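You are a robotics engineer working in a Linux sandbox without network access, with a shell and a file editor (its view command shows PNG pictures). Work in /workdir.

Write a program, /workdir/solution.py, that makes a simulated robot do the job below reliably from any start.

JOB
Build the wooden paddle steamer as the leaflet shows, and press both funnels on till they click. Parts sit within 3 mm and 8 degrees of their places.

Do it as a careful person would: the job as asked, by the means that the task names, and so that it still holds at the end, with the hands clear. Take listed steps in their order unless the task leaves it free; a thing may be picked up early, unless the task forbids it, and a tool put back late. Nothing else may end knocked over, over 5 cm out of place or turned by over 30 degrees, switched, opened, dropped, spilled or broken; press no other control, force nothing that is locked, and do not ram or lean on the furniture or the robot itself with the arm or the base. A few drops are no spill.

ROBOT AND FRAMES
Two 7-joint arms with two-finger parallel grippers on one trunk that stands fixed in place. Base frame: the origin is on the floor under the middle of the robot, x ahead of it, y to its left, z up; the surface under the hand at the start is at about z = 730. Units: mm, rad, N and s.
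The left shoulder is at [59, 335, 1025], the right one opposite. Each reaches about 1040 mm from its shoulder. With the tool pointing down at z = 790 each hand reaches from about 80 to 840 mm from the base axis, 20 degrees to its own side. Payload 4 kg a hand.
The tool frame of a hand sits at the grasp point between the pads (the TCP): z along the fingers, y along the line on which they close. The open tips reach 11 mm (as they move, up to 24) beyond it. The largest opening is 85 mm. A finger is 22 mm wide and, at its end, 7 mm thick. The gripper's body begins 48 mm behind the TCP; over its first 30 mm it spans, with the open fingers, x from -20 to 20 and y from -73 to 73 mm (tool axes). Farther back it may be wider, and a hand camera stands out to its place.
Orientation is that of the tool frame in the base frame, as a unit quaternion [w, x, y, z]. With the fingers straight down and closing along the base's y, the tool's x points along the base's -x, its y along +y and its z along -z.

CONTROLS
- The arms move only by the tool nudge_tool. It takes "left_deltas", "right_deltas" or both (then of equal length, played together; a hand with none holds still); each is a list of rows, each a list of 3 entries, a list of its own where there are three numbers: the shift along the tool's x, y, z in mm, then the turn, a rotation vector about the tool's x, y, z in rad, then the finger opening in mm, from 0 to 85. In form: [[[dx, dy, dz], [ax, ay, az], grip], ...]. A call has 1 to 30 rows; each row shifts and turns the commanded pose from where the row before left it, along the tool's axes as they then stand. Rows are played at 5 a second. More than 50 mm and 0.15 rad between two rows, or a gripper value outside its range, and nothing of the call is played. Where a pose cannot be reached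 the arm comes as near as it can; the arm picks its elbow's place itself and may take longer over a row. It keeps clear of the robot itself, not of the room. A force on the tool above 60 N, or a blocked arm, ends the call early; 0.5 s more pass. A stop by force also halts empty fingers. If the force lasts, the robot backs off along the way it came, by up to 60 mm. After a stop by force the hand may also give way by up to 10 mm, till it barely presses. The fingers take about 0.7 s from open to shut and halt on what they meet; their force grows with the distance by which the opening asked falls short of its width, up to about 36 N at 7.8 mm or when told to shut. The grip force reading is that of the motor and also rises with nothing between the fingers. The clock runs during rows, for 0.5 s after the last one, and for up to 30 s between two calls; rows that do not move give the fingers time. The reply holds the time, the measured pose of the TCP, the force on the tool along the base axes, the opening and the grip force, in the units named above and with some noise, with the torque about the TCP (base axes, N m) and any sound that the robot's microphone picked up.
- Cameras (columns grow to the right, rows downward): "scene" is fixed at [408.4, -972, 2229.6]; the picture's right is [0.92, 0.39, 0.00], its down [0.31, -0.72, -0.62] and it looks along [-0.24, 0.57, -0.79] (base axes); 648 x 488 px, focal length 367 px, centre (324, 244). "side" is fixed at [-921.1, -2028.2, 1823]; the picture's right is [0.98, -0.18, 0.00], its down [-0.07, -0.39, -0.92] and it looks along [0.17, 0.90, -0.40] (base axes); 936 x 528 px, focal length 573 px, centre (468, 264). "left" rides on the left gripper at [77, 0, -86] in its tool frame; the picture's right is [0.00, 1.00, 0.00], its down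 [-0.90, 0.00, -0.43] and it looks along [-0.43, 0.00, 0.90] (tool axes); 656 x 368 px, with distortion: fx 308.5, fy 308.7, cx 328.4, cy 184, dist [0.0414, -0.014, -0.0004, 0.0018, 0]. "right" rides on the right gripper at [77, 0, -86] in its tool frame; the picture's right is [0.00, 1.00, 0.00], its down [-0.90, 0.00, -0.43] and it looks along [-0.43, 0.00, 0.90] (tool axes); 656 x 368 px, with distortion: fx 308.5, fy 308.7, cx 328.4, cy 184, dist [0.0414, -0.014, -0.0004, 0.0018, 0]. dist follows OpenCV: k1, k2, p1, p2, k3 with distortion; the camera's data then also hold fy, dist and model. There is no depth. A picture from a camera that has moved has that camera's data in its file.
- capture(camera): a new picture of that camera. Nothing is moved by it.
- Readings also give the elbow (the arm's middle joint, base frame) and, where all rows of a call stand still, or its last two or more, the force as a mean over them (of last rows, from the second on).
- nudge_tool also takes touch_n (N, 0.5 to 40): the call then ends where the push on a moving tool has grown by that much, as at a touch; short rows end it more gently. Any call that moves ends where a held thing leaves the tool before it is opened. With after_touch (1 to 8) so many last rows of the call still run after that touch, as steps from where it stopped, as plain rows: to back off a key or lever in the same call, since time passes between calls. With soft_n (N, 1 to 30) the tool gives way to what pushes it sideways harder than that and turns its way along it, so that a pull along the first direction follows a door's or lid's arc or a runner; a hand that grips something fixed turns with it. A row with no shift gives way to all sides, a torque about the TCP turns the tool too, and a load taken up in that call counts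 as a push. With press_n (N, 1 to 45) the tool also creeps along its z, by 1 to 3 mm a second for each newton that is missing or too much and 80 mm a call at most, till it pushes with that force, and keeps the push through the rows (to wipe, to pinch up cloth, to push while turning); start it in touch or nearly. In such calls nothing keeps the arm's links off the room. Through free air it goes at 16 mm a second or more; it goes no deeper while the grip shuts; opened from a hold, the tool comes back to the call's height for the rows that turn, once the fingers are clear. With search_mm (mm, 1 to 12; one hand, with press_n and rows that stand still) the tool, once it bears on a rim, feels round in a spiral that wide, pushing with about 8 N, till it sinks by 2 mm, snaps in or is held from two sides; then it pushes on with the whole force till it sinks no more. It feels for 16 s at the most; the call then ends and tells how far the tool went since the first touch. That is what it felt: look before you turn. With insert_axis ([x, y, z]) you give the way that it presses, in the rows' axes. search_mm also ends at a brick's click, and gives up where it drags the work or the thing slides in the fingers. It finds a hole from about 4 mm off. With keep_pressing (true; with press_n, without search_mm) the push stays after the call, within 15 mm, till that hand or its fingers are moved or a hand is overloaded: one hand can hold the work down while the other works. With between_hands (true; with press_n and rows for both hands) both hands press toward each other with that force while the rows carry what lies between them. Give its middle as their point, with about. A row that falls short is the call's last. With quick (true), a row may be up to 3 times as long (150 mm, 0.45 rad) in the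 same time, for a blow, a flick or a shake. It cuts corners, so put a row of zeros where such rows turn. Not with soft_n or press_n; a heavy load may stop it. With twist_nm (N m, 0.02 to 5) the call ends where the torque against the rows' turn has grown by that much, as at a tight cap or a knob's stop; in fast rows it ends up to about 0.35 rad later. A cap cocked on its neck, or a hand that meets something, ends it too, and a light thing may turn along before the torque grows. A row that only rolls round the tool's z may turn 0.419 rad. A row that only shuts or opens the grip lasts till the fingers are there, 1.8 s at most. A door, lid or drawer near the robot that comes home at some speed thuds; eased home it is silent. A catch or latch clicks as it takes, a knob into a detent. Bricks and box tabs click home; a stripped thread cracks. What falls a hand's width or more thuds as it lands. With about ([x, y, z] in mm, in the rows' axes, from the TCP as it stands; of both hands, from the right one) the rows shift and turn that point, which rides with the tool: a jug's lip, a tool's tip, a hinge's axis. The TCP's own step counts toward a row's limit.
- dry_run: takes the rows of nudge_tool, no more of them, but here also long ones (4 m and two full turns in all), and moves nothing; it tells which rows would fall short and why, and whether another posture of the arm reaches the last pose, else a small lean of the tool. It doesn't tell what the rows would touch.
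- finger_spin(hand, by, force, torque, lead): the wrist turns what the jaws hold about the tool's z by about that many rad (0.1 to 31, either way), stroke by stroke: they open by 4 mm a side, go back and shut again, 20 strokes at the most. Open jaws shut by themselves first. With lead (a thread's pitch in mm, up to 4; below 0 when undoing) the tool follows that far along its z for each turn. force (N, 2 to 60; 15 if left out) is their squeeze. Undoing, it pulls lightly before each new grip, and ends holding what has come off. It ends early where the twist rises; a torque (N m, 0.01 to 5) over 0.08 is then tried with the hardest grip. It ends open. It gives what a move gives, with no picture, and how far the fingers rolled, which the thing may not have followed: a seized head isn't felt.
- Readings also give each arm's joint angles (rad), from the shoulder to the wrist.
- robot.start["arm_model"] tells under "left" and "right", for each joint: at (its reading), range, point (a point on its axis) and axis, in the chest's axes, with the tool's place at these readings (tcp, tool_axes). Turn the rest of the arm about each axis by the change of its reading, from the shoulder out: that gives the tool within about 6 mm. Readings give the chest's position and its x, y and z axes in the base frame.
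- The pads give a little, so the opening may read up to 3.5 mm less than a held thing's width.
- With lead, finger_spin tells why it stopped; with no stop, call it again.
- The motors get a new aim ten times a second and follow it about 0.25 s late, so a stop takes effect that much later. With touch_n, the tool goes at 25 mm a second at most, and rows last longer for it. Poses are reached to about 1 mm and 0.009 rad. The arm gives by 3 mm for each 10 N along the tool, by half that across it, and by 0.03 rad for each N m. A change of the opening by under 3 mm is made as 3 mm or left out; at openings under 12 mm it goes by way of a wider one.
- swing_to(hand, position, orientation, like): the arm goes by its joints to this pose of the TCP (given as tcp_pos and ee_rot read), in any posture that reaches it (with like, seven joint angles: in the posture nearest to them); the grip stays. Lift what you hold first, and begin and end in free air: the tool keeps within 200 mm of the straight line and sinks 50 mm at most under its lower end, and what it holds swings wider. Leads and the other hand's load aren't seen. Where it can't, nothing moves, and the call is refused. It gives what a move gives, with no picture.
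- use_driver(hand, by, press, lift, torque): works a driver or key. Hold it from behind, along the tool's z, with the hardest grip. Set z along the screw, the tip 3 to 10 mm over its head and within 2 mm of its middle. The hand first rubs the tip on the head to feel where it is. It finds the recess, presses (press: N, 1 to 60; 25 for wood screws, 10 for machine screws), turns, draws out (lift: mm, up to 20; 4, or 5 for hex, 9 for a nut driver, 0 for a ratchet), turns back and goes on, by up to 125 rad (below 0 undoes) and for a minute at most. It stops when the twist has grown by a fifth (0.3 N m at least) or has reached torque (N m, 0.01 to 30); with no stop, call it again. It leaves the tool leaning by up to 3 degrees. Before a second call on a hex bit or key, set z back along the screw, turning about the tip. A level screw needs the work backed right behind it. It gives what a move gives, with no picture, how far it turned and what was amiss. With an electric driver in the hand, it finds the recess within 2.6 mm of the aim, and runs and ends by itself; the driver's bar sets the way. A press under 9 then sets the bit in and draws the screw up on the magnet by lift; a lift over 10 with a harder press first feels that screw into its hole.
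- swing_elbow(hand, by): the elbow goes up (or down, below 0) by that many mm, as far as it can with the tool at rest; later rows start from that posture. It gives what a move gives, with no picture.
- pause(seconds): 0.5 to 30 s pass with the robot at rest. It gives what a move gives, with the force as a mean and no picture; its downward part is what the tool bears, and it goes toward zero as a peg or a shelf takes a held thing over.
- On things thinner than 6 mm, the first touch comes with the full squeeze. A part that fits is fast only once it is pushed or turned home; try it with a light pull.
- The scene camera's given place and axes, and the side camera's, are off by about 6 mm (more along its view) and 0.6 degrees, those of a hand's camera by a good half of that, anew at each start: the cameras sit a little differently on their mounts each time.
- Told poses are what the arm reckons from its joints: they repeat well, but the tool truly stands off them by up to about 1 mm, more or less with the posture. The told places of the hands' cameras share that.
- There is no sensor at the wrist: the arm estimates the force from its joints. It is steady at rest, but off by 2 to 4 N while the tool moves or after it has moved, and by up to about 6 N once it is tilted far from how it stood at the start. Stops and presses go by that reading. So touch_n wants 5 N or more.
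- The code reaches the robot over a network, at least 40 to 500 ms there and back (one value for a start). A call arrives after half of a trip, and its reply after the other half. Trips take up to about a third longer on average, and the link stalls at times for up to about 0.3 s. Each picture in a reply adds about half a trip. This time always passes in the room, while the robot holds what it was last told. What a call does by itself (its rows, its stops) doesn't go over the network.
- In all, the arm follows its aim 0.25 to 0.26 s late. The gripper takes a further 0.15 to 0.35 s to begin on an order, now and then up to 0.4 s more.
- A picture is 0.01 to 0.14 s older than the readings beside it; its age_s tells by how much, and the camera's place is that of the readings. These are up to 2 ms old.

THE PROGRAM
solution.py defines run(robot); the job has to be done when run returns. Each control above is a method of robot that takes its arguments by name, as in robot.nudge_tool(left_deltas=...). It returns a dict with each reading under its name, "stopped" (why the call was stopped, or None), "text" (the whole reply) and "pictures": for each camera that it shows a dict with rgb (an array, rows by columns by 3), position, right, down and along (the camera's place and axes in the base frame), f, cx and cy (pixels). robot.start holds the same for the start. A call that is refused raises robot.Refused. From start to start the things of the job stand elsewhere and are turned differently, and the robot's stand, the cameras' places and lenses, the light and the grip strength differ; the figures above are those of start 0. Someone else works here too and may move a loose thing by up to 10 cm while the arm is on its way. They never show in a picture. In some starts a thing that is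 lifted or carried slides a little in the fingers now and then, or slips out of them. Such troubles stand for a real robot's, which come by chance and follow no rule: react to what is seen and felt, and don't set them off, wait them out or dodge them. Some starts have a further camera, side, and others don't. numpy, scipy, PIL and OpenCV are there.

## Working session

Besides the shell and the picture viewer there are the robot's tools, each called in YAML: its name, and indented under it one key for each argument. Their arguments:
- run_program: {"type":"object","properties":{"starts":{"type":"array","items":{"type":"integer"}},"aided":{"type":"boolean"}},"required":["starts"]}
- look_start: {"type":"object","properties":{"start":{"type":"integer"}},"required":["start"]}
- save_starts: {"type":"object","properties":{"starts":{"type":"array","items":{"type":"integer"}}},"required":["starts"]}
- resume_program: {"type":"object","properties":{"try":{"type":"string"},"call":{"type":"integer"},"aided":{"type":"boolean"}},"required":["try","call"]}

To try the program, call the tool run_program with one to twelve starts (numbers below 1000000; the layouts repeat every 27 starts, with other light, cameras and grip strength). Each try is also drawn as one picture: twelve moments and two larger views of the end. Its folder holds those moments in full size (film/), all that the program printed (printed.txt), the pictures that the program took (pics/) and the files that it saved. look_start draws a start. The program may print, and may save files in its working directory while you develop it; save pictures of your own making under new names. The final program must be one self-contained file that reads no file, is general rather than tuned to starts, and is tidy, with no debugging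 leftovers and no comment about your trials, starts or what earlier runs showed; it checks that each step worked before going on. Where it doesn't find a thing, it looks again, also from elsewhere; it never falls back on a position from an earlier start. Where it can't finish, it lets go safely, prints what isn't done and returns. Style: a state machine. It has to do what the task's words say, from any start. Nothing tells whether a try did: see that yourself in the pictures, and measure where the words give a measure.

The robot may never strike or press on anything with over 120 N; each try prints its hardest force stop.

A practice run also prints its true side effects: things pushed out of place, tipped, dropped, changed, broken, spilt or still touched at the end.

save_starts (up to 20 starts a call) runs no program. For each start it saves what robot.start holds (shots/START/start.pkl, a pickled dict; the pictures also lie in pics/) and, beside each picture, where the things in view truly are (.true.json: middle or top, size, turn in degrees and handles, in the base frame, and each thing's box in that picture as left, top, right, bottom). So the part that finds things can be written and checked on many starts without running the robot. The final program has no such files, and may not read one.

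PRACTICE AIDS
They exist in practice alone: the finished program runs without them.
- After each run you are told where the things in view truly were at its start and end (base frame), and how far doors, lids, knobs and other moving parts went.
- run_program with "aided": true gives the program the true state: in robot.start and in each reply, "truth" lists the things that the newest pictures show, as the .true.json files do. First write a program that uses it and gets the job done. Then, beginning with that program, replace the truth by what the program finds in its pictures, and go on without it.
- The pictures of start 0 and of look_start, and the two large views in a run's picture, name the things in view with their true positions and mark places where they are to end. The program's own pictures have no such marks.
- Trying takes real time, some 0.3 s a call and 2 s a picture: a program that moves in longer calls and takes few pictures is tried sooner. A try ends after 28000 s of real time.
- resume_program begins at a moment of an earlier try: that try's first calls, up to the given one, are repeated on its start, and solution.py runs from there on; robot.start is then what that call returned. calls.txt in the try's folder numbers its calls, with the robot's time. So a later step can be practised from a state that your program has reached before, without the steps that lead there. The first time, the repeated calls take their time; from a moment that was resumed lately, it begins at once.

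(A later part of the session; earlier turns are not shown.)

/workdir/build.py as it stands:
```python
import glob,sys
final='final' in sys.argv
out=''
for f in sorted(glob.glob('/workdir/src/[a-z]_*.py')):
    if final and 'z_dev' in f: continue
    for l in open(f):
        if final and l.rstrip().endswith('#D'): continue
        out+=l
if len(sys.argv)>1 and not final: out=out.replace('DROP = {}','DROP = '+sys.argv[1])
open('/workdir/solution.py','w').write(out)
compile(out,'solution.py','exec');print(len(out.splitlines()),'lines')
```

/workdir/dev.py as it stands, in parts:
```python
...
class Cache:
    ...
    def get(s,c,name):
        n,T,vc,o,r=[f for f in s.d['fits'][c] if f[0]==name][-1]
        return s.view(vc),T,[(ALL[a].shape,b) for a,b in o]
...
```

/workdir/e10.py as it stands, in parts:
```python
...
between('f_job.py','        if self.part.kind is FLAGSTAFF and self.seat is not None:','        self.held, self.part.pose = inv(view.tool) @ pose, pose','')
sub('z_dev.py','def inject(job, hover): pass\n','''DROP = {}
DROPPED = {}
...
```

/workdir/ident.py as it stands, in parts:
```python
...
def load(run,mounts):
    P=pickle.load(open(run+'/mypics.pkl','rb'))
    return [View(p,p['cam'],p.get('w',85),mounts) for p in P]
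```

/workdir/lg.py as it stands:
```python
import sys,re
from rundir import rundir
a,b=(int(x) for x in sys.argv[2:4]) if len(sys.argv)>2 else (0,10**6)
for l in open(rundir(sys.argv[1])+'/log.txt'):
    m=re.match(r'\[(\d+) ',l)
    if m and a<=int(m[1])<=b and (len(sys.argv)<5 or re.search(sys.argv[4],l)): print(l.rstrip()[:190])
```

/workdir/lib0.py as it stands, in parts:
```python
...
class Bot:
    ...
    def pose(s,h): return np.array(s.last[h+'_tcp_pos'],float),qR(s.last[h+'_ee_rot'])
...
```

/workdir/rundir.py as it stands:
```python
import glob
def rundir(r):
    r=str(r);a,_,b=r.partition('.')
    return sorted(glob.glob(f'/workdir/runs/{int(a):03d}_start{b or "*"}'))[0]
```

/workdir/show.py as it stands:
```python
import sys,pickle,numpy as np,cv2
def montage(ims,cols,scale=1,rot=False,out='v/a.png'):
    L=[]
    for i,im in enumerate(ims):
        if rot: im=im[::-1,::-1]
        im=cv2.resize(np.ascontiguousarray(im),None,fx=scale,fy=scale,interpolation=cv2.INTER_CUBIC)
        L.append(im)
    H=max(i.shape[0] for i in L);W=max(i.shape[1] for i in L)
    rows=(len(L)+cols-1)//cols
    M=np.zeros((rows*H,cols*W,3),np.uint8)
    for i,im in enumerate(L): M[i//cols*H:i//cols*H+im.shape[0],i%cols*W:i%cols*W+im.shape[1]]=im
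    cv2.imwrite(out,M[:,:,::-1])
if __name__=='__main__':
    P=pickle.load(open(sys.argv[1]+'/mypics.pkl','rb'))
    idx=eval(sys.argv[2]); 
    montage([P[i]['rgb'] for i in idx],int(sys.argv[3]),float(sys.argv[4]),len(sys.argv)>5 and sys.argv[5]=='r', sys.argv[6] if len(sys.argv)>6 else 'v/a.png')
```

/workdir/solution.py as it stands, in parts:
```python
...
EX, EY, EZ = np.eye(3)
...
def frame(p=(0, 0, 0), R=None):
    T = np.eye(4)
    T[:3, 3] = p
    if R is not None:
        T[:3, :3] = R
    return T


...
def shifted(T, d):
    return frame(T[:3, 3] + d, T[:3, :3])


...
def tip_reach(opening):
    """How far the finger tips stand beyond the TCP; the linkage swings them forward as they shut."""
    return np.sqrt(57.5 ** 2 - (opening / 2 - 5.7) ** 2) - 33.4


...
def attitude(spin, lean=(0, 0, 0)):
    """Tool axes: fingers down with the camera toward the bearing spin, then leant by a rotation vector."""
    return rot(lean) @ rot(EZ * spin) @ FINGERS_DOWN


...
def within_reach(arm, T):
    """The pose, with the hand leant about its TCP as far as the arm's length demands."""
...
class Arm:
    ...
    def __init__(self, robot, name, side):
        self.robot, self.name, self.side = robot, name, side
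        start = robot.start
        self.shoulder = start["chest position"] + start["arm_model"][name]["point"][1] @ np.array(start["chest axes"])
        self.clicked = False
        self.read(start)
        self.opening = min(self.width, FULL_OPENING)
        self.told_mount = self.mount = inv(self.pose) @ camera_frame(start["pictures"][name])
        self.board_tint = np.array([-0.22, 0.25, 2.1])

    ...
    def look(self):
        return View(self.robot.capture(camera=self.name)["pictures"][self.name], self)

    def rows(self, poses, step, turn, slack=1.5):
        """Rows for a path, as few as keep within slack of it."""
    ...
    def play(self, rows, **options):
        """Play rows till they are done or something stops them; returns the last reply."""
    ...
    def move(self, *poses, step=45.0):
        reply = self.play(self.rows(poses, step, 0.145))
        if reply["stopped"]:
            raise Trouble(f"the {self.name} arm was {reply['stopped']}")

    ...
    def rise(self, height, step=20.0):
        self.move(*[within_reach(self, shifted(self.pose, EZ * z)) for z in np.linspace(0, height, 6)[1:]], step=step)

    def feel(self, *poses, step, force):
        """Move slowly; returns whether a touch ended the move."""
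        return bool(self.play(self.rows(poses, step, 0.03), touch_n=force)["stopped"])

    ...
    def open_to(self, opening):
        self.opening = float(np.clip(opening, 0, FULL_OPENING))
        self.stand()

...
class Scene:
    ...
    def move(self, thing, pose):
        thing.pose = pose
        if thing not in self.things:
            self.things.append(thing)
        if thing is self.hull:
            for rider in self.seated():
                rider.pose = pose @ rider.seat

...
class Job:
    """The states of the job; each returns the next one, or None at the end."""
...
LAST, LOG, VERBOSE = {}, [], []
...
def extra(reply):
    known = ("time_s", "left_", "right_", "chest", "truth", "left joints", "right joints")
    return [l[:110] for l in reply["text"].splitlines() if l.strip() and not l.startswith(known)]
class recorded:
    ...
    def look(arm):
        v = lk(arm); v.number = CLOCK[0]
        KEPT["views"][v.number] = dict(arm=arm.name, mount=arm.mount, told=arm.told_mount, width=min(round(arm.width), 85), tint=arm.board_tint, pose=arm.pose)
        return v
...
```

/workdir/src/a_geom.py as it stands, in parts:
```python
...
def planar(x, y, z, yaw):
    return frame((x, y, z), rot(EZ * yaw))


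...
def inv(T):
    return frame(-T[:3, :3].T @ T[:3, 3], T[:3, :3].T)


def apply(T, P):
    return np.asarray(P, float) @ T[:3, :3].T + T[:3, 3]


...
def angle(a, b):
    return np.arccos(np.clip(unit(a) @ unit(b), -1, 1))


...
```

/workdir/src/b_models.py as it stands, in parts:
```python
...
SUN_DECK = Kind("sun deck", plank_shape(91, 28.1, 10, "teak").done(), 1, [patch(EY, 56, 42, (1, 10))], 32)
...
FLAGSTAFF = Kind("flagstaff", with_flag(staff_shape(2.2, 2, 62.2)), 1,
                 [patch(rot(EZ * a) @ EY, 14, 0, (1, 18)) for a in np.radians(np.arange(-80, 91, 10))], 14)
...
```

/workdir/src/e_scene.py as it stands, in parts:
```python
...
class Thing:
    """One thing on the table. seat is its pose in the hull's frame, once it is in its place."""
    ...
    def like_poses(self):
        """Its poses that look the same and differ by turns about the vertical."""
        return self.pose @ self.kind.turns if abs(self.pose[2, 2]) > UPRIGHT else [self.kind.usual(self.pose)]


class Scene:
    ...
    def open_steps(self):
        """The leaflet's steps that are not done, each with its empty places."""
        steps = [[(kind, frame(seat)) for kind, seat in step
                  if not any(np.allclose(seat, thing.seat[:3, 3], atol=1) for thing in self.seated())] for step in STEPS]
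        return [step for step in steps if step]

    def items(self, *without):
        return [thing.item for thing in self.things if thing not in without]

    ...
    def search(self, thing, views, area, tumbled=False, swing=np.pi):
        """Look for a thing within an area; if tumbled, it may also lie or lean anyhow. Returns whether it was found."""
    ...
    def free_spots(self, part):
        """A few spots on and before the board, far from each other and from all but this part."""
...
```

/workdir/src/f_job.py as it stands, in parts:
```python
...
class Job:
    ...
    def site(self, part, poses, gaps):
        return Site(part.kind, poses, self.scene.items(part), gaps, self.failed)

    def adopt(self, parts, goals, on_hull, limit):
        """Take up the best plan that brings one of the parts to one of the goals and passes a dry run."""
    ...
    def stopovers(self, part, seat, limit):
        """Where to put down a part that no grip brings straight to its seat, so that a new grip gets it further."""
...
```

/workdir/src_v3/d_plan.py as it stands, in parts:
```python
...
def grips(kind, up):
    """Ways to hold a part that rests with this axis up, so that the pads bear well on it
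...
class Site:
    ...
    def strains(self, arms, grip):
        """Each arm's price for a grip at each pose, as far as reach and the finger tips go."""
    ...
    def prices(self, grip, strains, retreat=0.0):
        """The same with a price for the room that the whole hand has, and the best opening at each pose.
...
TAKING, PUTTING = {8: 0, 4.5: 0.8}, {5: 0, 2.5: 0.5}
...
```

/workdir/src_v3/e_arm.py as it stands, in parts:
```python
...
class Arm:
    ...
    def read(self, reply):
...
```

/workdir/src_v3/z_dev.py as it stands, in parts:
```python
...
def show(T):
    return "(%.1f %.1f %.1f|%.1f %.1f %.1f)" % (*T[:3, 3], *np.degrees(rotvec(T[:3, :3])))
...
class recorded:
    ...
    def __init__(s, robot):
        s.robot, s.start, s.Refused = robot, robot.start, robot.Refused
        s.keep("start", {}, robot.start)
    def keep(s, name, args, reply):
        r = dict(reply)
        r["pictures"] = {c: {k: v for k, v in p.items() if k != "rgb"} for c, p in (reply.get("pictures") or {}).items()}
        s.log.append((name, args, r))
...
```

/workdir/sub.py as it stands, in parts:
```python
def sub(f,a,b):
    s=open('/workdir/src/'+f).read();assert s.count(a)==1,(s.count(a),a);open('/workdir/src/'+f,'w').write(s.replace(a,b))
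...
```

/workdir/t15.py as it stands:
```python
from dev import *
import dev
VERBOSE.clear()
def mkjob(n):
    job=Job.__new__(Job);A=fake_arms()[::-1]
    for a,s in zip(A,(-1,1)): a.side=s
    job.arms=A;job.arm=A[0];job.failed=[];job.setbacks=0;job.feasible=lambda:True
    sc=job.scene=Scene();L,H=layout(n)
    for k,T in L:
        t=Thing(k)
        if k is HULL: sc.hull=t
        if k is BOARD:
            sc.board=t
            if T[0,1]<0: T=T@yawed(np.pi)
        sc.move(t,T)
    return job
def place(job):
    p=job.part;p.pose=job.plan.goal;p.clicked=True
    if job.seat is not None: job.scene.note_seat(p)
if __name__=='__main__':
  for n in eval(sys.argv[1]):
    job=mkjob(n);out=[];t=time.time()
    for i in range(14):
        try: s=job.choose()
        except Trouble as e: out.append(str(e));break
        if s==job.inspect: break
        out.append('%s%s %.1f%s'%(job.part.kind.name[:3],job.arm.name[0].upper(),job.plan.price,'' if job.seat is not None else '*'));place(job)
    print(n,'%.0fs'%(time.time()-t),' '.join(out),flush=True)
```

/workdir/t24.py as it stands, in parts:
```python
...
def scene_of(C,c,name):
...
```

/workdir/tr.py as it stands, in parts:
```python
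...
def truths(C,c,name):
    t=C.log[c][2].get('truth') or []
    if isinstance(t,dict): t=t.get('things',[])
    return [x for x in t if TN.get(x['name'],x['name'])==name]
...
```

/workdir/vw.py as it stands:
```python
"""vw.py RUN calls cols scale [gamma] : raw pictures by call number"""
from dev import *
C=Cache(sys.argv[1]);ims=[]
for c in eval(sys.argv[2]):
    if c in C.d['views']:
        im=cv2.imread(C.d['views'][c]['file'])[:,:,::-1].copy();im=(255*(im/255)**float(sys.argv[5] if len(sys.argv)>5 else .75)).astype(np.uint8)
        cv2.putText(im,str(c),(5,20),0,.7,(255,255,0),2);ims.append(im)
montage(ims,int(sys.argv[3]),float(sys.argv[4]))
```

```bash
cd /workdir && cat dev.py | head -60; cat > t35.py <<'E'
from tr import *
r=sys.argv[1];C=Cache(r)
for c in eval(sys.argv[2]):
    n,a,rep=C.log[c]
    T=truths(C,c,sys.argv[3]);H=truths(C,c,'hull')
    s=''
    if T and H:
        h=planar(*H[0]['centre'],np.radians(H[0]['yaw']))
        s=f"{apply(inv(h),T[0]['centre']).round(1)} tilt {T[0]['tilt']} hull {H[0]['centre']} {H[0]['yaw']}"
    print(c,n,{k:v for k,v in a.items() if 'deltas' not in k and 'axis' not in k},rep.get('left_grip_width'),rep.get('left_grasp_force'),rep.get('left_tcp_pos'),s,(rep.get('stopped') or '')[:150])
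E
python t35.py 25.7 "list(range(512,522))+list(range(544,551))+list(range(574,583))" flagstaff; python vw.py 25.7 "[516,546,576,578]" 2 1
```

```text
import glob,pickle,json,sys,time
for _f in sorted(glob.glob('/workdir/src/[a-z]_*.py')): exec(compile(open(_f).read(),_f,'exec'))
from show import montage
from rundir import rundir
VERBOSE.append(1)
np.set_printoptions(suppress=True,linewidth=170,precision=2)
MOUNT = frame((77, 0, -86), rot(-EY * 0.445) @ np.array([[0, -1, 0], [1, 0, 0], [0, 0, 1.0]]))
class FakeArm:
    def __init__(s,name): s.name=name;s.width=85;s.told_mount=MOUNT.copy();s.mount=MOUNT.copy();s.board_tint=np.array([-.22,.25,2.1])
KINDS={'steamer hull':HULL,'saloon block':SALOON,'sun deck':SUN_DECK,'wheelhouse':WHEELHOUSE,'paddle box':PADDLE_BOX,'lifeboat':LIFEBOAT,'capstan':CAPSTAN,'mast':MAST,'flagstaff':FLAGSTAFF,'steamer funnel':FUNNEL,'mast holder':HOLDER,'steamer project board':BOARD}
def truth(n):
    out=[]
    for cam in('scene','side','left','right'):
        try: L=json.load(open(f'/workdir/shots/{n}/pics/000_{cam}.true.json'))['things']
        except FileNotFoundError: continue
        for t in L:
            if t['name'] not in KINDS: continue
            k=KINDS[t['name']];c=np.array(t['centre']);a=np.radians(t['yaw'])
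            T=planar(c[0],c[1],761 if k in(MAST,FLAGSTAFF) else 739,a)
            if k is FLAGSTAFF: T=T@frame((8.4,0,0))
            if not any(k is k2 and apart(T,T2)[0]<3 for k2,T2 in out): out.append((k,T))
    return out
def overlay(v,items,sc=2,others=None):
    im=cv2.resize(np.clip(v.rgb,0,255).astype(np.uint8),None,fx=sc,fy=sc,interpolation=cv2.INTER_CUBIC)
    for sh,T in items:
        k=v.edges(sh,T,[o for o in (items if others is None else others) if o[1] is not T])
        for q in v.project(apply(T,sh.points[k])): cv2.circle(im,tuple(np.round(((q+.5)*sc-.5)*8).astype(int)),7,(255,0,255),-1,cv2.LINE_AA,3)
    return im
def run_views(run):
    arms={h:FakeArm(h) for h in('left','right')};V=[]
    for p in pickle.load(open(f'/workdir/runs/{run}/mypics.pkl','rb')):
        a=arms[p['cam']];a.width=p.get('w',85);V.append(View(p,a))
    return V,arms
def shot_views(n):
    s=pickle.load(open(f'/workdir/shots/{n}/start.pkl','rb'))
    return [View(s['pictures'][h],FakeArm(h)) for h in('left','right')],s
def fake_arms():
    A=[FakeArm('left'),FakeArm('right')]
    for a,g in zip(A,(1,-1)): a.shoulder=np.array([60,330*g,1025.])
    return A
def layout(n):
    H=[T for k,T in truth(n) if k is HULL][0];H0=[T for k,T in truth(0) if k is HULL][0]
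    return [(k,H@inv(H0)@T) for k,T in truth(0)]+[(LEAFLET_STAND,H@frame((0,231.7,-9)))],H
ALL={k.name:k for k in list(KIT)+[HULL,BOARD,LEAFLET_STAND]}
class Cache:
    def __init__(s,run):
        s.v={}
        if run==12: s.d=pickle.load(open(f'/workdir/cache{run}.pkl','rb'));return
        d=rundir(run);s.d=pickle.load(open(d+'/kept.pkl','rb'));s.log=pickle.load(open(d+'/rec.pkl','rb'))
        F=[f for f in sorted(glob.glob(d+'/pics/*.png'),key=lambda f:int(f.split('/')[-1].split('_')[0])) if '/000' not in f]
        for i,(n,a,r) in enumerate(s.log):
            for c,p in r['pictures'].items():
                if i:
                    f=F.pop(0)
                    if i in s.d['views']: s.d['views'][i].update(p=p,file=f)
        first=min([c for c in s.d['fits'] if any(f[0]=='saloon block' for f in s.d['fits'][c])]+[10**6])
        for c,v in s.d['views'].items():
            later=[w for e,w in s.d['views'].items() if e>first and w['arm']==v['arm']]
            if later: v['mount']=later[0]['mount']
    def view(s,c):
512 capture {'camera': 'left'} None None None [-172.3   -2.    38. ] tilt 0 hull [628.0, -30.0, 796.0] -94.0 
513 nudge_tool {'touch_n': 12} 13.6 31.2 [637.8, 171.9, 830.1] [-173.3   -1.1   39. ] tilt 4 hull [628.0, -30.0, 796.0] -94.0 
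514 capture {'camera': 'left'} None None None [-173.3   -1.1   39. ] tilt 4 hull [628.0, -30.0, 796.0] -94.0 
515 nudge_tool {'touch_n': 12} 13.6 30.6 [636.7, 171.7, 830.2] [-172.2   -3.    37. ] tilt 1 hull [628.0, -30.0, 796.0] -94.0 
516 capture {'camera': 'left'} None None None [-172.2   -3.    37. ] tilt 1 hull [628.0, -30.0, 796.0] -94.0 
517 nudge_tool {'touch_n': 12} 13.6 30.4 [637.5, 170.9, 831.2] [-172.3   -1.    39. ] tilt 2 hull [628.0, -30.0, 796.0] -94.0 
518 nudge_tool {'touch_n': 12} 13.1 30.8 [636.6, 171.2, 822.9] [-170.3   -1.9   33. ] tilt 1 hull [628.0, -30.0, 796.0] -94.0 stopped in row 10 (left hand): the force on the tool changed by as much as was asked; the commanded pose now lies on the row's line, as far along as t
519 nudge_tool {'press_n': 12} 13.1 30.5 [636.7, 170.9, 822.5] [-169.3   -1.8   33. ] tilt 0 hull [628.0, -30.0, 796.0] -94.0 
520 nudge_tool {'press_n': 10, 'search_mm': 3} 0.0 25.3 [633.2, 171.7, 816.8] [-126.2   99.4  -52. ] tilt 90 hull [628.0, -30.0, 796.0] -94.0 stopped in row 5 (left hand): the held thing left the tool; the commanded pose is now the measured one
521 nudge_tool {} 0.0 24.7 [633.7, 171.7, 866.9] [-126.2   99.4  -52. ] tilt 90 hull [628.0, -30.0, 796.0] -94.0 
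544 capture {'camera': 'left'} None None None [-190.3   -2.3   57. ] tilt 0 hull [628.0, -30.0, 796.0] -94.0 
545 nudge_tool {'touch_n': 12} 13.6 30.7 [620.4, 147.4, 828.4] [-188.5    0.9   38. ] tilt 0 hull [628.0, -30.0, 796.0] -94.0 
546 capture {'camera': 'left'} None None None [-188.4   -0.1   38. ] tilt 0 hull [628.0, -30.0, 796.0] -94.0 
547 nudge_tool {'touch_n': 12} 13.6 31.2 [622.3, 148.0, 822.9] [-189.7    2.8   33. ] tilt 3 hull [628.0, -30.0, 796.0] -94.0 stopped in row 9 (left hand): the force on the tool changed by as much as was asked; the commanded pose now lies on the row's line, as far along as th
548 nudge_tool {'press_n': 12} 13.6 30.9 [623.7, 148.2, 821.7] [-189.9    5.8   33. ] tilt 7 hull [628.0, -30.0, 796.0] -94.0 
549 nudge_tool {'press_n': 10, 'search_mm': 3} 0.0 23.8 [623.5, 149.1, 815.0] [-242.1  164.5  -43. ] tilt 90 hull [628.0, -30.0, 796.0] -94.0 stopped in row 5 (left hand): the held thing left the tool; the commanded pose is now the measured one
550 nudge_tool {} 0.0 24.3 [623.5, 149.0, 865.2] [-231.5  171.3  -52. ] tilt 90 hull [628.0, -30.0, 796.0] -94.0 
574 capture {'camera': 'left'} None None None [-188.4   -0.1   58. ] tilt 0 hull [628.0, -30.0, 796.0] -94.0 
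575 nudge_tool {'touch_n': 12} 13.6 30.2 [618.9, 147.2, 829.5] [-188.5    0.9   38. ] tilt 1 hull [628.0, -30.0, 796.0] -94.0 
576 capture {'camera': 'left'} None None None [-188.5    0.9   39. ] tilt 1 hull [628.0, -30.0, 796.0] -94.0 
577 nudge_tool {'touch_n': 12} 13.6 31.0 [620.8, 149.3, 829.6] [-190.7    2.7   39. ] tilt 1 hull [628.0, -30.0, 796.0] -94.0 
578 capture {'camera': 'left'} None None None [-190.7    2.7   39. ] tilt 1 hull [628.0, -30.0, 796.0] -94.0 
579 nudge_tool {'touch_n': 12} 13.6 30.8 [620.8, 146.9, 823.6] [-188.7    3.8   33. ] tilt 3 hull [628.0, -30.0, 796.0] -94.0 stopped in row 10 (left hand): the force on the tool changed by as much as was asked; the commanded pose now lies on the row's line, as far along as t
580 nudge_tool {'press_n': 12} 13.6 30.7 [621.3, 147.2, 823.5] [-188.7    3.8   33. ] tilt 3 hull [628.0, -30.0, 796.0] -94.0 
581 nudge_tool {'press_n': 10, 'search_mm': 3} 0.0 24.9 [623.6, 150.2, 814.6] [-277.4  183.1  -52. ] tilt 90 hull [628.0, -30.0, 796.0] -94.0 stopped in row 5 (left hand): the held thing left the tool; the commanded pose is now the measured one
582 nudge_tool {} 0.0 25.1 [623.1, 150.3, 865.3] [-277.4  183.1  -52. ] tilt 90 hull [628.0, -30.0, 796.0] -94.0 
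```

View /workdir/v/a.png

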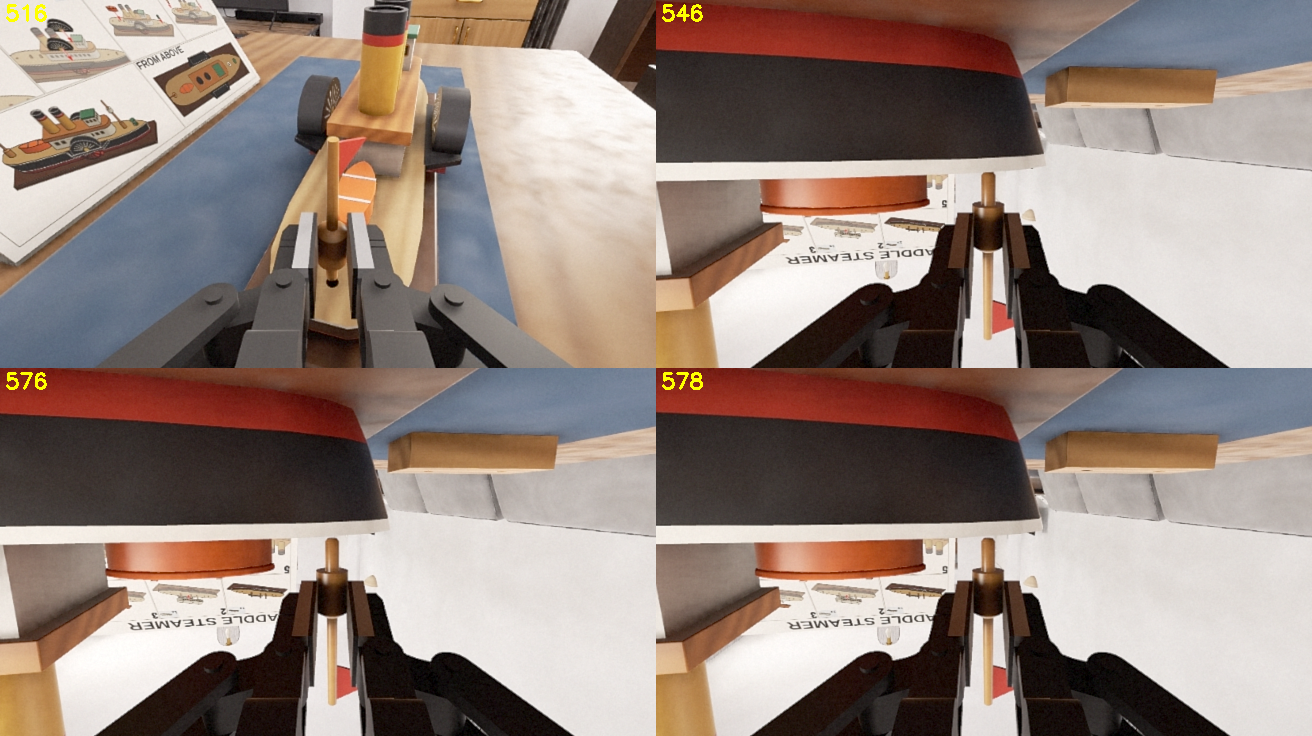

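```bash
cd /workdir && cat > t36.py <<'E'
import glob,re,sys,collections
N=collections.Counter()
for d in sorted(glob.glob('/workdir/runs/*')):
    if int(d.split('/')[-1][:3])<int(sys.argv[1]): continue
    try: L=open(d+'/log.txt').read().splitlines()
    except: continue
    for i,l in enumerate(L):
        m=re.search(r'== (.*) (left|right) ([\d.]+) w (\d+) lean \[(\d+), (\d+)\]',l)
        if m: k=m[1];ln=m[5]+','+m[6]
        if '] insert' in l: N[k]+=1
        if 'search_mm' in l:
            print(d[-12:],k,ln,'|',L[i-2].split('insert')[-1][:32],'|',l.split('}')[1][:60],'|',' '.join(x.split(']',1)[1][:45] for x in L[i+1:i+4] if re.search('left|TROUBLE',x)))
print(N)
E
python t36.py 17
```

```text
s/017_start0 paddle box 8,8 | [233 385s] push 12 {}  [-3.2 -3. |   [ 0.4 -4.5  8.5] 830.5 |  left [-5.37 -3.13 10.54]
s/017_start0 paddle box 8,8 |  True [1.42 1.48 9.14] [-1.1 -0. |   [ 9.  -5.1  9.5] 830.6 |  left [-6.18 -2.92  8.94]
s/017_start0 paddle box 8,8 |  True [ 0.82 -0.66  8.09] [-0.8  |   [-0.5 -0.3  9.6] 830.7 |  left [-4.38  4.64  8.19]
s/017_start0 paddle box 8,8 |  True [-0.31 -0.27  8.72] [-1.3  |   [-4.7 -4.5  9.7] 830.6 |  left [-3.71  2.73  8.52]
s/017_start3 flagstaff 9,82 |  True [-0.11  0.44 13.03] [-2.4  |   sank and bears again, or is held from [-1.3  1.9  2.4] 812 |  left [-1.21 -1.76  1.83]
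s/017_start3 flagstaff 0,0 |  True [ 0.51 -0.3  14.5 ] [-2.2  |   sank and bears again, or is held from [-2.  -1.   2.7] 820 |  left [-0.49  1.7   2.3 ]
/018_start17 paddle box 16,16 |  True [0.4  0.05 7.99] [-0.8  0. |   sank and bears again, or is held from [ 0.5 -0.4  1.5] 810 |  left [ 0.3  -2.45 -1.51]
/018_start17 mast 0,0 |  True [ 1.06 -0.38 13.89] [-1.   |   [-1.7  0.3  9.7] 878.1 |  left [ 1.16  1.72 11.19]
/018_start18 paddle box 8,8 |  True [0.58 0.46 9.8 ] [-0.5  1. |   sank and bears again, or is held from [0.4 1.5 0.3] 808.3 |  left [-2.62 -1.04  0.4 ]
/018_start20 sun deck 16,16 |  True [-0.42  0.04  6.48] [-0.9  |   [-2.2 -1.2  6.9] 842.9 |  left [ 0.38 -3.16 -0.62]
/018_start20 capstan 0,0 |  True [ 1.94 -0.13  7.17] [-1.4  |  t sank and bears again, or is held fro [ 0.7 -1.   3. ] 815 |  left [-1.86  1.47 -1.43]
/018_start20 flagstaff 0,0 |  True [ 0.25  0.17 11.91] [-0.6  |   sank and bears again, or is held from [-1.1 -0.6  0. ] 815 |  left [-1.25  0.47 -0.89]
/018_start21 flagstaff 0,0 |  True [-0.14  0.33 12.94] [-1.6  |   sank and bears again, or is held from [-0.1  0.2 -0.1] 815 |  left [-2.04  0.93 -0.76]
/018_start22 paddle box 8,8 |  True [ 0.46 -0.38  9.89] [-0.9  |  t sank and bears again, or is held fro [-2.4 -1.5  1.2] 809 |  left [-3.34 -1.18  0.89]
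/021_start23 lifeboat 11,8 |  True [ 0.92 -0.55 10.57] [-0.9  |   sank and bears again, or is held from [0.1 1.  0.6] 824.0 |  left [-0.68  2.55  1.17]
/021_start23 mast 32,57 |  True [ 0.73 -0.02 12.4 ] [ 2.8  |   [ 3.  -1.8  3.5] 875.8 |  left [5.43 2.08 8.5 ]
s/023_start5 flagstaff 0,0 |  True [ 0.63 -0.23 15.5 ] [-0.5  |   [-1.4 -3.6  9. ] 830.6 |  left [-2.87 -1.93 15.5 ]
s/023_start5 flagstaff 0,0 |  True [ 0.15  0.13 15.8 ] [-0.5  |   [1.7 1.  8.2] 830.5 |  left [ 1.25  0.23 15.5 ]
s/023_start5 flagstaff 0,0 |  True [ 0.16  0.49 15.28] [0.2 0 |   sank and bears again, or is held from [-1.1 -0.2  1.4] 816 |  left [2.06 6.69 1.08]
s/023_start5 flagstaff 0,0 |  True [ 0.6  -1.02 14.63] [-1.1  |   sank and bears again, or is held from [-0.5 -0.2  2.5] 820 |  left [0.3  1.68 2.93]
/024_start24 paddle box 24,24 |  [0.53 0.16 6.51] [ 0.6 -1.1  0. |  t sank and bears again, or is held fro [ 0.2 -1.4  2.1] 809 |  left [-2.27  0.46 -2.29]
/024_start26 saloon block 0,0 |  [ 0.54  0.27 59.91] [-0.3 -2.3  |  t sank and bears again, or is held fro [ 1.1  1.8 -1.8] 812 |  left [ 0.34  0.27 -0.59]
/024_start28 paddle box 8,8 |  [ 0.89 -0.62 11.88] [ 0.2 -2.   |  t sank and bears again, or is held fro [-0.3 -3.2  1. ] 809 |  left [2.79 1.98 2.78]
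/024_start30 flagstaff 0,0 |  [ 0.44 -0.82 11.65] [-1.4  1.2  |   sank and bears again, or is held from [-1.1  0.5 -1.4] 829 |  left [-0.76  2.08  2.75]
/024_start35 paddle box 8,8 |  [ 0.47 -0.01 11.82] [-0.1  0.5  |  t sank and bears again, or is held fro [1.8 0.6 1.2] 809.1 |  left [2.87 1.69 2.72]
/025_start10 flagstaff 0,0 |  [ 0.35  0.48 15.27] [-2.7 -0.4  |   sank and bears again, or is held from [-0.7 -1.6  2.8] 817 |  left [ 0.15 -0.32  1.07]
/025_start11 paddle box 8,8 |  [-0.16 -0.05 11.75] [-1.6  0.1  |   sank and bears again, or is held from [-1.  -0.9  1. ] 808 |  left [2.54 2.35 2.35]
/025_start11 capstan 16,74 |  [ 0.78 -0.42  9.33] [-4.8 -3.   |   [-7.  -3.2  9.5] 820.5 |  left [1.38 2.98 5.63]
/025_start12 capstan 24,66 |  [ 0.07 -0.26  9.89] [ 0.3 -1.4  |   [ 0.9 -4.   7.7] 824.6 |  left [0.07 3.94 9.39]
/025_start12 capstan 24,66 |  [-0.1  -0.5   9.84] [ 1.7 -2.7  |   [ 3.1 -0.6  6.9] 824.5 |  left [-1.2  -1.    9.14]
/025_start12 capstan 24,66 |  [0.26 0.27 9.47] [ 1.6 -2.6  0. |   [ 6.3 -3.7  6.9] 823.7 |  left [-2.74 -4.73  8.17]
/025_start12 capstan 24,66 |  [-0.89 -0.67  8.28] [ 2.2 -3.5  |   [ 5.1 -5.3  3.2] 823.1 |  left [-2.19 -7.17  7.78]
s/025_start8 capstan 0,0 |  [0.47 0.63 7.79] [-0.3 -1.4  1. |  t sank and bears again, or is held fro [-1.1 -0.1  0.8] 817 |  left [-1.23  0.93 -1.01]
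s/025_start8 lifeboat 6,8 |  [ 0.14 -0.7   9.49] [0.6 1.3 1. |   sank and bears again, or is held from [-0.1 -0.6  1.1] 818 |  left [0.14 2.2  0.19]
Counter({'paddle box': 76, 'funnel': 75, 'sun deck': 63, 'flagstaff': 47, 'saloon block': 39, 'capstan': 39, 'wheelhouse': 37, 'mast': 35, 'lifeboat': 34})
```

```bash
cd /workdir && sed -n 84,104p runs/025_start9/calls.txt | cut -c1-140; cat t25.py; cat t20.py | head -40; cat sub.py
```

```text
84 188.2 s nudge_tool
85 188.3 s capture
86 190.0 s nudge_tool
87 190.9 s nudge_tool
88 193.2 s nudge_tool
89 194.4 s nudge_tool
90 194.5 s dry_run
91 195.2 s nudge_tool
92 201.2 s nudge_tool
93 201.2 s capture
94 201.4 s dry_run
95 204.8 s nudge_tool
96 204.8 s capture
97 205.0 s dry_run
98 208.4 s nudge_tool
99 208.4 s capture
100 229.3 s dry_run
101 230.1 s nudge_tool
102 235.0 s nudge_tool
103 235.1 s capture
104 237.8 s nudge_tool
from t20 import *
for r,L in S.items():
    job,part=mk(L);sc=job.scene;t=time.time()
    o=sc.pushes(job.arms,part)
    o.sort(key=lambda o:o[0])
    print(r,part.kind.name,show(part.pose),len(o),'%.1fs'%(time.time()-t),[(round(x[0],1),x[1].name,show(x[2]),x[3].round().tolist()) for x in o[:2]])
from t15 import *
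S=pickle.load(open('scenes17.pkl','rb'))
def mk(L):
    job=mkjob(0);sc=job.scene=Scene()
    for n,T in L:
        t=Thing(ALL[n])
        if n=='hull': sc.hull=t
        if n=='board': sc.board=t
        sc.move(t,T)
    for _ in range(3):
        for t in sc.things:
            if t.kind in KIT and t.seat is None: sc.note_seat(t);t.clicked=True
    return job,sc.things[0]
if __name__=='__main__':
  for r,L in S.items():
    job,part=mk(L);sc=job.scene;k=part.kind
    src=job.site(part,part.like_poses(),TAKING);G=grips(k,src.up);ok=[]
    for g in G:
        s=src.strains(job.arms,g);p,o=src.prices(g,s)
        if np.isfinite(p).any(): ok.append((g.width,round(np.degrees(angle(-EZ,(src.poses[0]@g.tool)[:3,2]))),round(g.price,1),round(p.min(),1)))
    print(r,src.up,len(G),'grips;',sum(np.isfinite(src.strains(job.arms,g)).any() for g in G),'reach;',len(ok),sorted(ok,key=lambda o:o[2]+o[3])[:5],[s.round().tolist() for s in sc.free_spots(part)])
    t=time.time();seat=[s for kk,s in sc.open_steps()[0] if kk is k][0]
    print('  ',[(p[0][2,:3].round(1).tolist(),len(p),job.adopt([part],p,h)) for p,h in job.stopovers(part,sc.hull.pose@seat)],time.time()-t)
def sub(f,a,b):
    s=open('/workdir/src/'+f).read();assert s.count(a)==1,(s.count(a),a);open('/workdir/src/'+f,'w').write(s.replace(a,b))
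def between(f,a,b,new):
    s=open('/workdir/src/'+f).read();i=s.index(a);j=s.index(b,i) if b else len(s);open('/workdir/src/'+f,'w').write(s[:i]+new+s[j:])
```

```bash
cd /workdir && python build.py >/dev/null && cat >> solution.py <<'E'

def _run(robot):
    robot = recorded(robot)
    job = Job(robot)
    arm = job.arms[1]
    def where():
        arm.look()
        t = LAST["truth"]
        t = t["things"] if isinstance(t, dict) else t
        d = [x for x in t if x["name"] == "sun deck"][0]
        print("deck", d["centre"], d["yaw"], d["tilt"], "tool", arm.pose[:3, 3], arm.force)
        return np.array(d["centre"], float)
    c = where()
    for force, way in ((6, (25, 0, 0)), (12, (25, 0, 0))):
        R = within_reach(arm, frame(c + 60 * EZ, attitude(0)))[:3, :3]
        touch = frame(c + 5 * EZ - R[:, 2] * tip_reach(0), R)
        arm.open_to(0)
        arm.move(shifted(touch, 60 * EZ), step=20)
        arm.feel(shifted(touch, -3 * EZ), step=4, force=7)
        print("touch", arm.pose[:3, 3] - touch[:3, 3], arm.force)
        r = arm.play(arm.rows([shifted(arm.pose, way)], 3, 0.1), press_n=force, insert_axis=(-arm.pose[2, :3]).tolist())
        print(extra(r))
        c = where()
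        arm.rise(40)
E
```

```text
(no output)
```

resume_program:
  try: "025_start9"
  call: 99
  aided: true

```text
start 9: the program ran to its end; ended at 208 s after 0 calls; force stops 0; side effects: none; picture: runs/026_start9/film.png
truly, at the start (base frame, mm): steamer hull middle [614.0, 51.0, 796.0], turned -86.0 degrees; saloon block middle [773.0, -56.0, 754.0], turned -83.0 degrees; sun deck middle [755.0, 179.0, 744.0], turned -88.0 degrees; wheelhouse middle [788.0, -202.0, 755.0], turned -74.0 degrees; paddle box middle [554.0, 327.0, 758.0], turned -78.0 degrees; paddle box middle [590.0, -237.0, 758.0], turned -96.0 degrees; lifeboat middle [614.0, 327.0, 748.0], turned -92.0 degrees; capstan middle [649.0, -217.0, 749.0], turned -86.0 degrees; mast middle [680.0, 380.0, 806.0], turned -86.0 degrees; flagstaff middle [676.0, 323.0, 785.0], turned 4.0 degrees; steamer funnel middle [754.0, 327.0, 770.0], turned -86.0 degrees; steamer funnel middle [713.0, -207.0, 770.0], turned -86.0 degrees; mast holder middle [682.0, 352.0, 750.0], turned -86.0 degrees; steamer project board middle [669.0, 55.0, 734.0], turned -86.0 degrees
truly, at the end (base frame, mm): steamer hull middle [614.0, 51.0, 796.0], turned -86.0 degrees; saloon block middle [615.0, 48.0, 806.0], turned -86.0 degrees; sun deck middle [701.0, 125.0, 744.0], turned -85.0 degrees; wheelhouse middle [788.0, -202.0, 755.0], turned -74.0 degrees; paddle box middle [554.0, 327.0, 758.0], turned -78.0 degrees; paddle box middle [590.0, -237.0, 758.0], turned -96.0 degrees; lifeboat middle [614.0, 327.0, 748.0], turned -92.0 degrees; capstan middle [649.0, -217.0, 749.0], turned -86.0 degrees; mast middle [680.0, 380.0, 806.0], turned -86.0 degrees; flagstaff middle [676.0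, 323.0, 785.0], turned 4.0 degrees; steamer funnel middle [754.0, 327.0, 770.0], turned -86.0 degrees; steamer funnel middle [713.0, -207.0, 770.0], turned -86.0 degrees; steamer project board middle [669.0, 55.0, 734.0], turned -86.0 degrees; paddle steamer leaflet middle [941.0, 75.0, 863.0], turned -86.0 degrees; mast holder middle [682.0, 352.0, 750.0], turned -86.0 degrees
Traceback (most recent call last):
  File "solution.py", line 2147, in run
    _run(robot)
    ~~~~^^^^^^^
  File "solution.py", line 2158, in _run
    job = Job(robot)
  File "solution.py", line 1559, in __init__
    self.arms = [Arm(robot, "right", -1), Arm(robot, "left", 1)]
                 ~~~^^^^^^^^^^^^^^^^^^^^
  File "solution.py", line 1133, in __init__
    self.told_mount = self.mount = inv(self.pose) @ camera_frame(start["pictures"][name])
                                                                 ~~~~~~~~~~~~~~~~~^^^^^^
KeyError: 'right'

[0 0s] END cpu 0
```

```bash
cd /workdir && python - <<'E'
from sub import *
import pickle
s=pickle.load(open('runs/025_start9/rec.pkl','rb'))[0][2]
am={h:{'point':[list(map(float,p)) for p in s['arm_model'][h]['point']]} for h in('left','right')}
print(am['left']['point'][1])
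sub('z_dev.py','''        s.keep("start", {}, robot.start)
''','''        if len(s.start.get("pictures") or ()) < 3:
            s.start = dict(robot.pause(seconds=0.5))
            s.start["pictures"] = {h: robot.capture(camera=h)["pictures"][h] for h in ("left", "right")}
            s.start["arm_model"] = robot.start.get("arm_model") or {h: {"point": np.array([[0, 0, 0], [59, 335 * g, 0]])} for h, g in (("left", 1), ("right", -1))}
        s.keep("start", {}, s.start)
''')
t=open('solution.py').read();open('hack.py','w').write(t[t.rindex('\ndef _run(robot)'):])
E
python build.py && cat hack.py >> solution.py
```

```text
[56.7, 334.2, 0.0]
2158 lines
```

resume_program:
  try: "025_start9"
  call: 99
  aided: true

```text
start 9: the program ran to its end; ended at 231 s after 16 calls; force stops 0; side effects: none; picture: runs/027_start9/film.png
truly, at the start (base frame, mm): steamer hull middle [614.0, 51.0, 796.0], turned -86.0 degrees; saloon block middle [773.0, -56.0, 754.0], turned -83.0 degrees; sun deck middle [755.0, 179.0, 744.0], turned -88.0 degrees; wheelhouse middle [788.0, -202.0, 755.0], turned -74.0 degrees; paddle box middle [554.0, 327.0, 758.0], turned -78.0 degrees; paddle box middle [590.0, -237.0, 758.0], turned -96.0 degrees; lifeboat middle [614.0, 327.0, 748.0], turned -92.0 degrees; capstan middle [649.0, -217.0, 749.0], turned -86.0 degrees; mast middle [680.0, 380.0, 806.0], turned -86.0 degrees; flagstaff middle [676.0, 323.0, 785.0], turned 4.0 degrees; steamer funnel middle [754.0, 327.0, 770.0], turned -86.0 degrees; steamer funnel middle [713.0, -207.0, 770.0], turned -86.0 degrees; mast holder middle [682.0, 352.0, 750.0], turned -86.0 degrees; steamer project board middle [669.0, 55.0, 734.0], turned -86.0 degrees
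truly, at the end (base frame, mm): steamer hull middle [614.0, 51.0, 796.0], turned -86.0 degrees; saloon block middle [615.0, 48.0, 806.0], turned -86.0 degrees; sun deck middle [703.0, 125.0, 744.0], turned -85.0 degrees; wheelhouse middle [788.0, -202.0, 755.0], turned -74.0 degrees; paddle box middle [554.0, 327.0, 758.0], turned -78.0 degrees; paddle box middle [590.0, -237.0, 758.0], turned -96.0 degrees; lifeboat middle [614.0, 327.0, 748.0], turned -92.0 degrees; capstan middle [649.0, -217.0, 749.0], turned -86.0 degrees; mast middle [680.0, 380.0, 806.0], turned -86.0 degrees; flagstaff middle [676.0, 323.0, 785.0], turned 4.0 degrees; steamer funnel middle [754.0, 327.0, 770.0], turned -86.0 degrees; steamer funnel middle [713.0, -207.0, 770.0], turned -86.0 degrees; steamer project board middle [669.0, 55.0, 734.0], turned -86.0 degrees; paddle steamer leaflet middle [941.0, 75.0, 863.0], turned -86.0 degrees; mast holder middle [682.0, 352.0, 750.0], turned -86.0 degrees; signal project board middle [682.0, 56.0, 391.0], turned -86.0 degrees
deck [701.0, 125.0, 744.0] -85.0 0 tool [700.5 103.3 975.7] [ 0.1 -0.7 -1.5]
touch [ 0.6   0.5  -0.52] [ 1.  -0.8  1.6]
[]
deck [702.0, 125.0, 744.0] -85.0 0 tool [724.6 124.1 772.4] [-3.3  0.   6.7]
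touch [-0.2   0.4  -0.42] [-0.6 -0.7  3. ]
[]
deck [703.0, 125.0, 744.0] -85.0 0 tool [725.5 123.5 772.5] [-6.4 -0.9 11. ]
[13 231s] END cpu 0
```

```bash
cd /workdir && cat t24.py; cat t15.py | head -30
```

```text
"""re-run tumbled searches of aided runs offline: t24.py RUN [kind]"""
from tr import *
VERBOSE.clear()
def scene_of(C,c,name):
    f=[f for f in C.d['fits'][c] if f[0]==name][-1];B=[g for k in sorted(C.d['fits']) for g in C.d['fits'][k] if g[0]=='board'][-1]
    sc=Scene()
    for n,T in [('board',B[1])]+f[3]:
        t=Thing(ALL[n])
        if n=='hull': sc.hull=t
        if n=='board': sc.board=t
        sc.move(t,T)
    for _ in range(2):
        for t in sc.things:
            if t.kind in KIT and t.seat is None: sc.note_seat(t);t.clicked=True
    return sc
if __name__=='__main__':
  for r in sys.argv[2:]:
    C=Cache(r);L=open(rundir(r)+'/log.txt').read().splitlines()
    for i,l in enumerate(L):
        if 'slipped out' not in l: continue
        spot=np.array([float(x) for x in re.search(r'\((\S+) (\S+) (\S+?)\|',l).groups()])
        m=next(re.match(r'\[(\d+) .*search (.*) \[(\S*)',x) for x in L[i:] if '] search' in x);c,name=int(m[1]),m[2]
        if not re.search(sys.argv[1],name): continue
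        sc=scene_of(C,c,name);views=[C.view(k) for k in sorted(C.d['views']) if c-8<=k<=c];t=Thing(ALL[name]);t0=time.time()
        ok=sc.search(t,views,(frame(spot),210,210),True);C.v.clear()
        T=min(truths(C,c,name) or truths(C,c-3,name) or [dict(centre=[0,0,0],tilt=-1)],key=lambda x:np.linalg.norm(x['centre']-spot))
        print(r,c,name,'was',m[3],'now',[x for x in LOG if 'search' in x][-1].split('[')[-1][:34],'%.0fs'%(time.time()-t0),'true tilt',T['tilt'],ok and ((t.middle-T['centre']).round(),round(np.degrees(angle(EZ,t.pose[:3,2])))),flush=True)
from dev import *
import dev
VERBOSE.clear()
def mkjob(n):
    job=Job.__new__(Job);A=fake_arms()[::-1]
    for a,s in zip(A,(-1,1)): a.side=s
    job.arms=A;job.arm=A[0];job.failed=[];job.setbacks=0;job.feasible=lambda:True
    sc=job.scene=Scene();L,H=layout(n)
    for k,T in L:
        t=Thing(k)
        if k is HULL: sc.hull=t
        if k is BOARD:
            sc.board=t
            if T[0,1]<0: T=T@yawed(np.pi)
        sc.move(t,T)
    return job
def place(job):
    p=job.part;p.pose=job.plan.goal;p.clicked=True
    if job.seat is not None: job.scene.note_seat(p)
if __name__=='__main__':
  for n in eval(sys.argv[1]):
    job=mkjob(n);out=[];t=time.time()
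    for i in range(14):
        try: s=job.choose()
        except Trouble as e: out.append(str(e));break
        if s==job.inspect: break
        out.append('%s%s %.1f%s'%(job.part.kind.name[:3],job.arm.name[0].upper(),job.plan.price,'' if job.seat is not None else '*'));place(job)
    print(n,'%.0fs'%(time.time()-t),' '.join(out),flush=True)
```

```bash
cd /workdir && cat > t37.py <<'E'
from t24 import *
from t15 import mkjob
C=Cache('25.9');job=mkjob(0);sc=job.scene=scene_of(C,99,'sun deck')
part=Thing(SUN_DECK);sc.move(part,np.eye(4))
for gaps in ({8:0,4.5:.8},{8:0,4.5:.8,2.5:2.5}):
  TAKING.clear();TAKING.update(gaps)
  for x in (0,-40,-80,-140):
    out=[]
    for gap in (8,10,12,14,16,19,22,26,30):
        part.pose=sc.hull.pose@frame((x,60+28+gap,0))
        ok=job.adopt([part],sc.hull.pose@frame((3,0,82))@SUN_DECK.turns,True,np.inf)
        out.append(f'{gap}:'+(f'{job.plan.price:.0f}' if ok else '-'))
    print(gaps,x,' '.join(out),flush=True)
E
time python t37.py
```

```text
{8: 0, 4.5: 0.8} 0 8:- 10:- 12:- 14:- 16:- 19:- 22:- 26:- 30:18
{8: 0, 4.5: 0.8} -40 8:- 10:- 12:- 14:- 16:- 19:- 22:7 26:6 30:5
{8: 0, 4.5: 0.8} -80 8:- 10:- 12:- 14:- 16:- 19:- 22:4 26:3 30:1
{8: 0, 4.5: 0.8} -140 8:- 10:- 12:- 14:- 16:- 19:7 22:4 26:3 30:1
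{8: 0, 4.5: 0.8, 2.5: 2.5} 0 8:- 10:- 12:- 14:- 16:- 19:- 22:- 26:- 30:18
{8: 0, 4.5: 0.8, 2.5: 2.5} -40 8:- 10:- 12:- 14:- 16:- 19:12 22:7 26:6 30:5
{8: 0, 4.5: 0.8, 2.5: 2.5} -80 8:- 10:- 12:- 14:- 16:- 19:7 22:4 26:3 30:1
{8: 0, 4.5: 0.8, 2.5: 2.5} -140 8:- 10:- 12:- 14:- 16:11 19:6 22:4 26:3 30:1
real	0m16.409s
user	0m26.393s
sys	0m0.271s
```

```bash
cd /workdir && cat > t38.py <<'E'
from t24 import *
from t15 import mkjob
C=Cache('25.7');job=mkjob(0)
s=C.log[0][2]
for a in job.arms: a.shoulder=s["chest position"]+s["arm_model"][a.name]["point"][1]@np.array(s["chest axes"]);print(a.shoulder)
for c in (531,593):
    sc=job.scene=scene_of(C,c,'flagstaff')
    f=max([f for f in C.d['fits'][c] if f[0]=='flagstaff'],key=lambda f:f[4][0]*f[4][1])
    part=Thing(FLAGSTAFF);sc.move(part,f[1]);k=FLAGSTAFF
    src=job.site(part,part.like_poses(),TAKING);G=grips(k,src.up);ok=[]
    for g in G:
        s=src.strains(job.arms,g);p,o=src.prices(g,s)
        if np.isfinite(p).any(): ok.append((g.width,round(np.degrees(angle(-EZ,(src.poses[0]@g.tool)[:3,2]))),round(float(g.price),1),round(float(p.min()),1)))
    print(c,show(part.pose),src.up,len(G),'grips;',sum(np.isfinite(src.strains(job.arms,g)).any() for g in G),'reach;',len(ok),sorted(ok,key=lambda o:o[2]+o[3])[:5],[s.round().tolist() for s in sc.free_spots(part)])
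    seat=[s for kk,s in sc.open_steps()[0] if kk is k][0]
    for lim in (11,15,np.inf):
        t=time.time()
        print('  ',lim,job.adopt([part],sc.hull.pose@seat@k.turns,True,lim) and job.plan.price,[(len(p),h,job.adopt([part],p,h,lim) and round(float(job.plan.price),1)) for p,h in job.stopovers(part,sc.hull.pose@seat,lim-1)],time.time()-t)
E
time python t38.py; python lg.py 25.7 580 600
```

```text
[  57.6 -334.9 1024.8]
[  59.2  335.3 1024.8]
531 (750.3 110.4 747.0|-54.2 -95.0 97.8) (np.float64(-0.1), np.float64(-1.0), np.float64(-0.02)) 402 grips; 210 reach; 55 [(14, 6, 3.5, 0.0), (14, 6, 3.7, 0.0), (14, 6, 3.7, 0.0), (14, 10, 3.9, 0.0), (14, 10, 4.0, 0.0)] [[602.0, 293.0, 737.0], [740.0, -338.0, 737.0], [599.0, -349.0, 737.0], [787.0, 60.0, 737.0]]
   11 False [(24, True, False), (8, False, False), (7, False, False), (8, False, False), (8, False, False), (8, False, False), (5, False, False), (7, False, False), (4, False, False), (8, False, False), (8, False, False), (8, False, False), (8, False, False), (8, False, False)] 24.510322093963623
   15 False [(24, True, False), (8, False, False), (8, False, False), (8, False, False), (8, False, False), (8, False, False), (8, False, False), (7, False, False), (8, False, False), (8, False, False), (8, False, False), (8, False, False), (8, False, False), (8, False, False), (8, False, False), (8, False, False), (8, False, False), (8, False, False), (8, False, False), (1, False, False), (5, False, False), (5, False, False), (5, False, False), (2, False, False), (2, False, False)] 22.529478311538696
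   inf 17.217035889356517 [(24, True, 17.2), (8, False, False), (8, False, False), (8, False, False), (8, False, False), (8, False, False), (8, False, False), (8, False, False), (1, False, False), (8, False, False), (8, False, False), (8, False, False), (8, False, False), (8, False, False), (5, False, False), (8, False, False), (3, False, False), (8, False, False), (8, False, False), (3, False, False), (8, False, False), (8, False, False), (8, False, False), (8, False, False), (8, False, False)] 19.6693696975708
593 (822.2 258.6 744.6|14.6 -119.3 119.1) (np.float64(0.25), np.float64(-0.97), np.float64(-0.0)) 400 grips; 0 reach; 0 [] [[602.0, 293.0, 737.0], [760.0, -339.0, 737.0], [791.0, 119.0, 737.0], [619.0, -350.0, 737.0]]
   11 False [(24, True, False), (8, False, False), (5, False, False), (8, False, False), (8, False, False), (8, False, False), (1, False, False), (8, False, False), (8, False, False), (8, False, False), (8, False, False), (8, False, False)] 19.85537075996399
   15 False [(24, True, False), (8, False, False), (8, False, False), (8, False, False), (8, False, False), (8, False, False), (8, False, False), (6, False, False), (8, False, False), (8, False, False), (8, False, False), (8, False, False), (8, False, False), (8, False, False), (1, False, False), (1, False, False), (1, False, False), (6, False, False), (6, False, False), (8, False, False), (8, False, False), (8, False, False), (8, False, False), (8, False, False), (8, False, False)] 22.16783881187439
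   inf False [(24, True, False), (8, False, False), (8, False, False), (8, False, False), (8, False, False), (8, False, False), (8, False, False), (6, False, False), (1, False, False), (8, False, False), (8, False, False), (8, False, False), (8, False, False), (8, False, False), (5, False, False), (8, False, False), (8, False, False), (8, False, False), (8, False, False), (8, False, False), (5, False, False), (8, False, False), (3, False, False), (8, False, False), (8, False, False)] 21.547921657562256
[580 1350s] push 12 {}  [-0.4 -0.2 11. ] 823.5
[581 1361s] ! ['the left tool went since the first touch: [1.9, 3.0, -9.0]', 'stopped in row 5 (left hand): the held thing left the tool; the commanded pose is now the measured one']
[581 1361s] TROUBLE insert the part slipped out of the fingers (623.6 150.2 814.6|-8.1 105.3 6.0)
[593 1382s]    check hull 0.66 0.53 (0.8 -2.2 -0.5|0.2 -0.2 0.6)
[593 1382s]    check mast holder 0.79 1.0 (-0.0 0.1 -0.6|0.1 -0.1 -0.1)
[593 1382s] search flagstaff [0.67 0.56 0.56 0.51 0.47 0.46 0.44]
[593 1382s]    found (822.0 258.5 744.6|14.6 -119.4 119.1) up [ 0.25 -0.97 -0.  ]
[593 1382s]    seat flagstaff (-120.2 173.6 -46.4|-81.7 59.3 -77.8)
[593 1382s] == push flagstaff (800.0 206.9 764.8|135.6 90.6 11.7) [17.22 41.57  0.  ]
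[597 1420s]    check flagstaff 0.75 1.0 (-0.1 0.1 0.4|-0.1 -0.0 -0.0)
real	2m16.951s
user	2m57.086s
sys	0m0.430s
```

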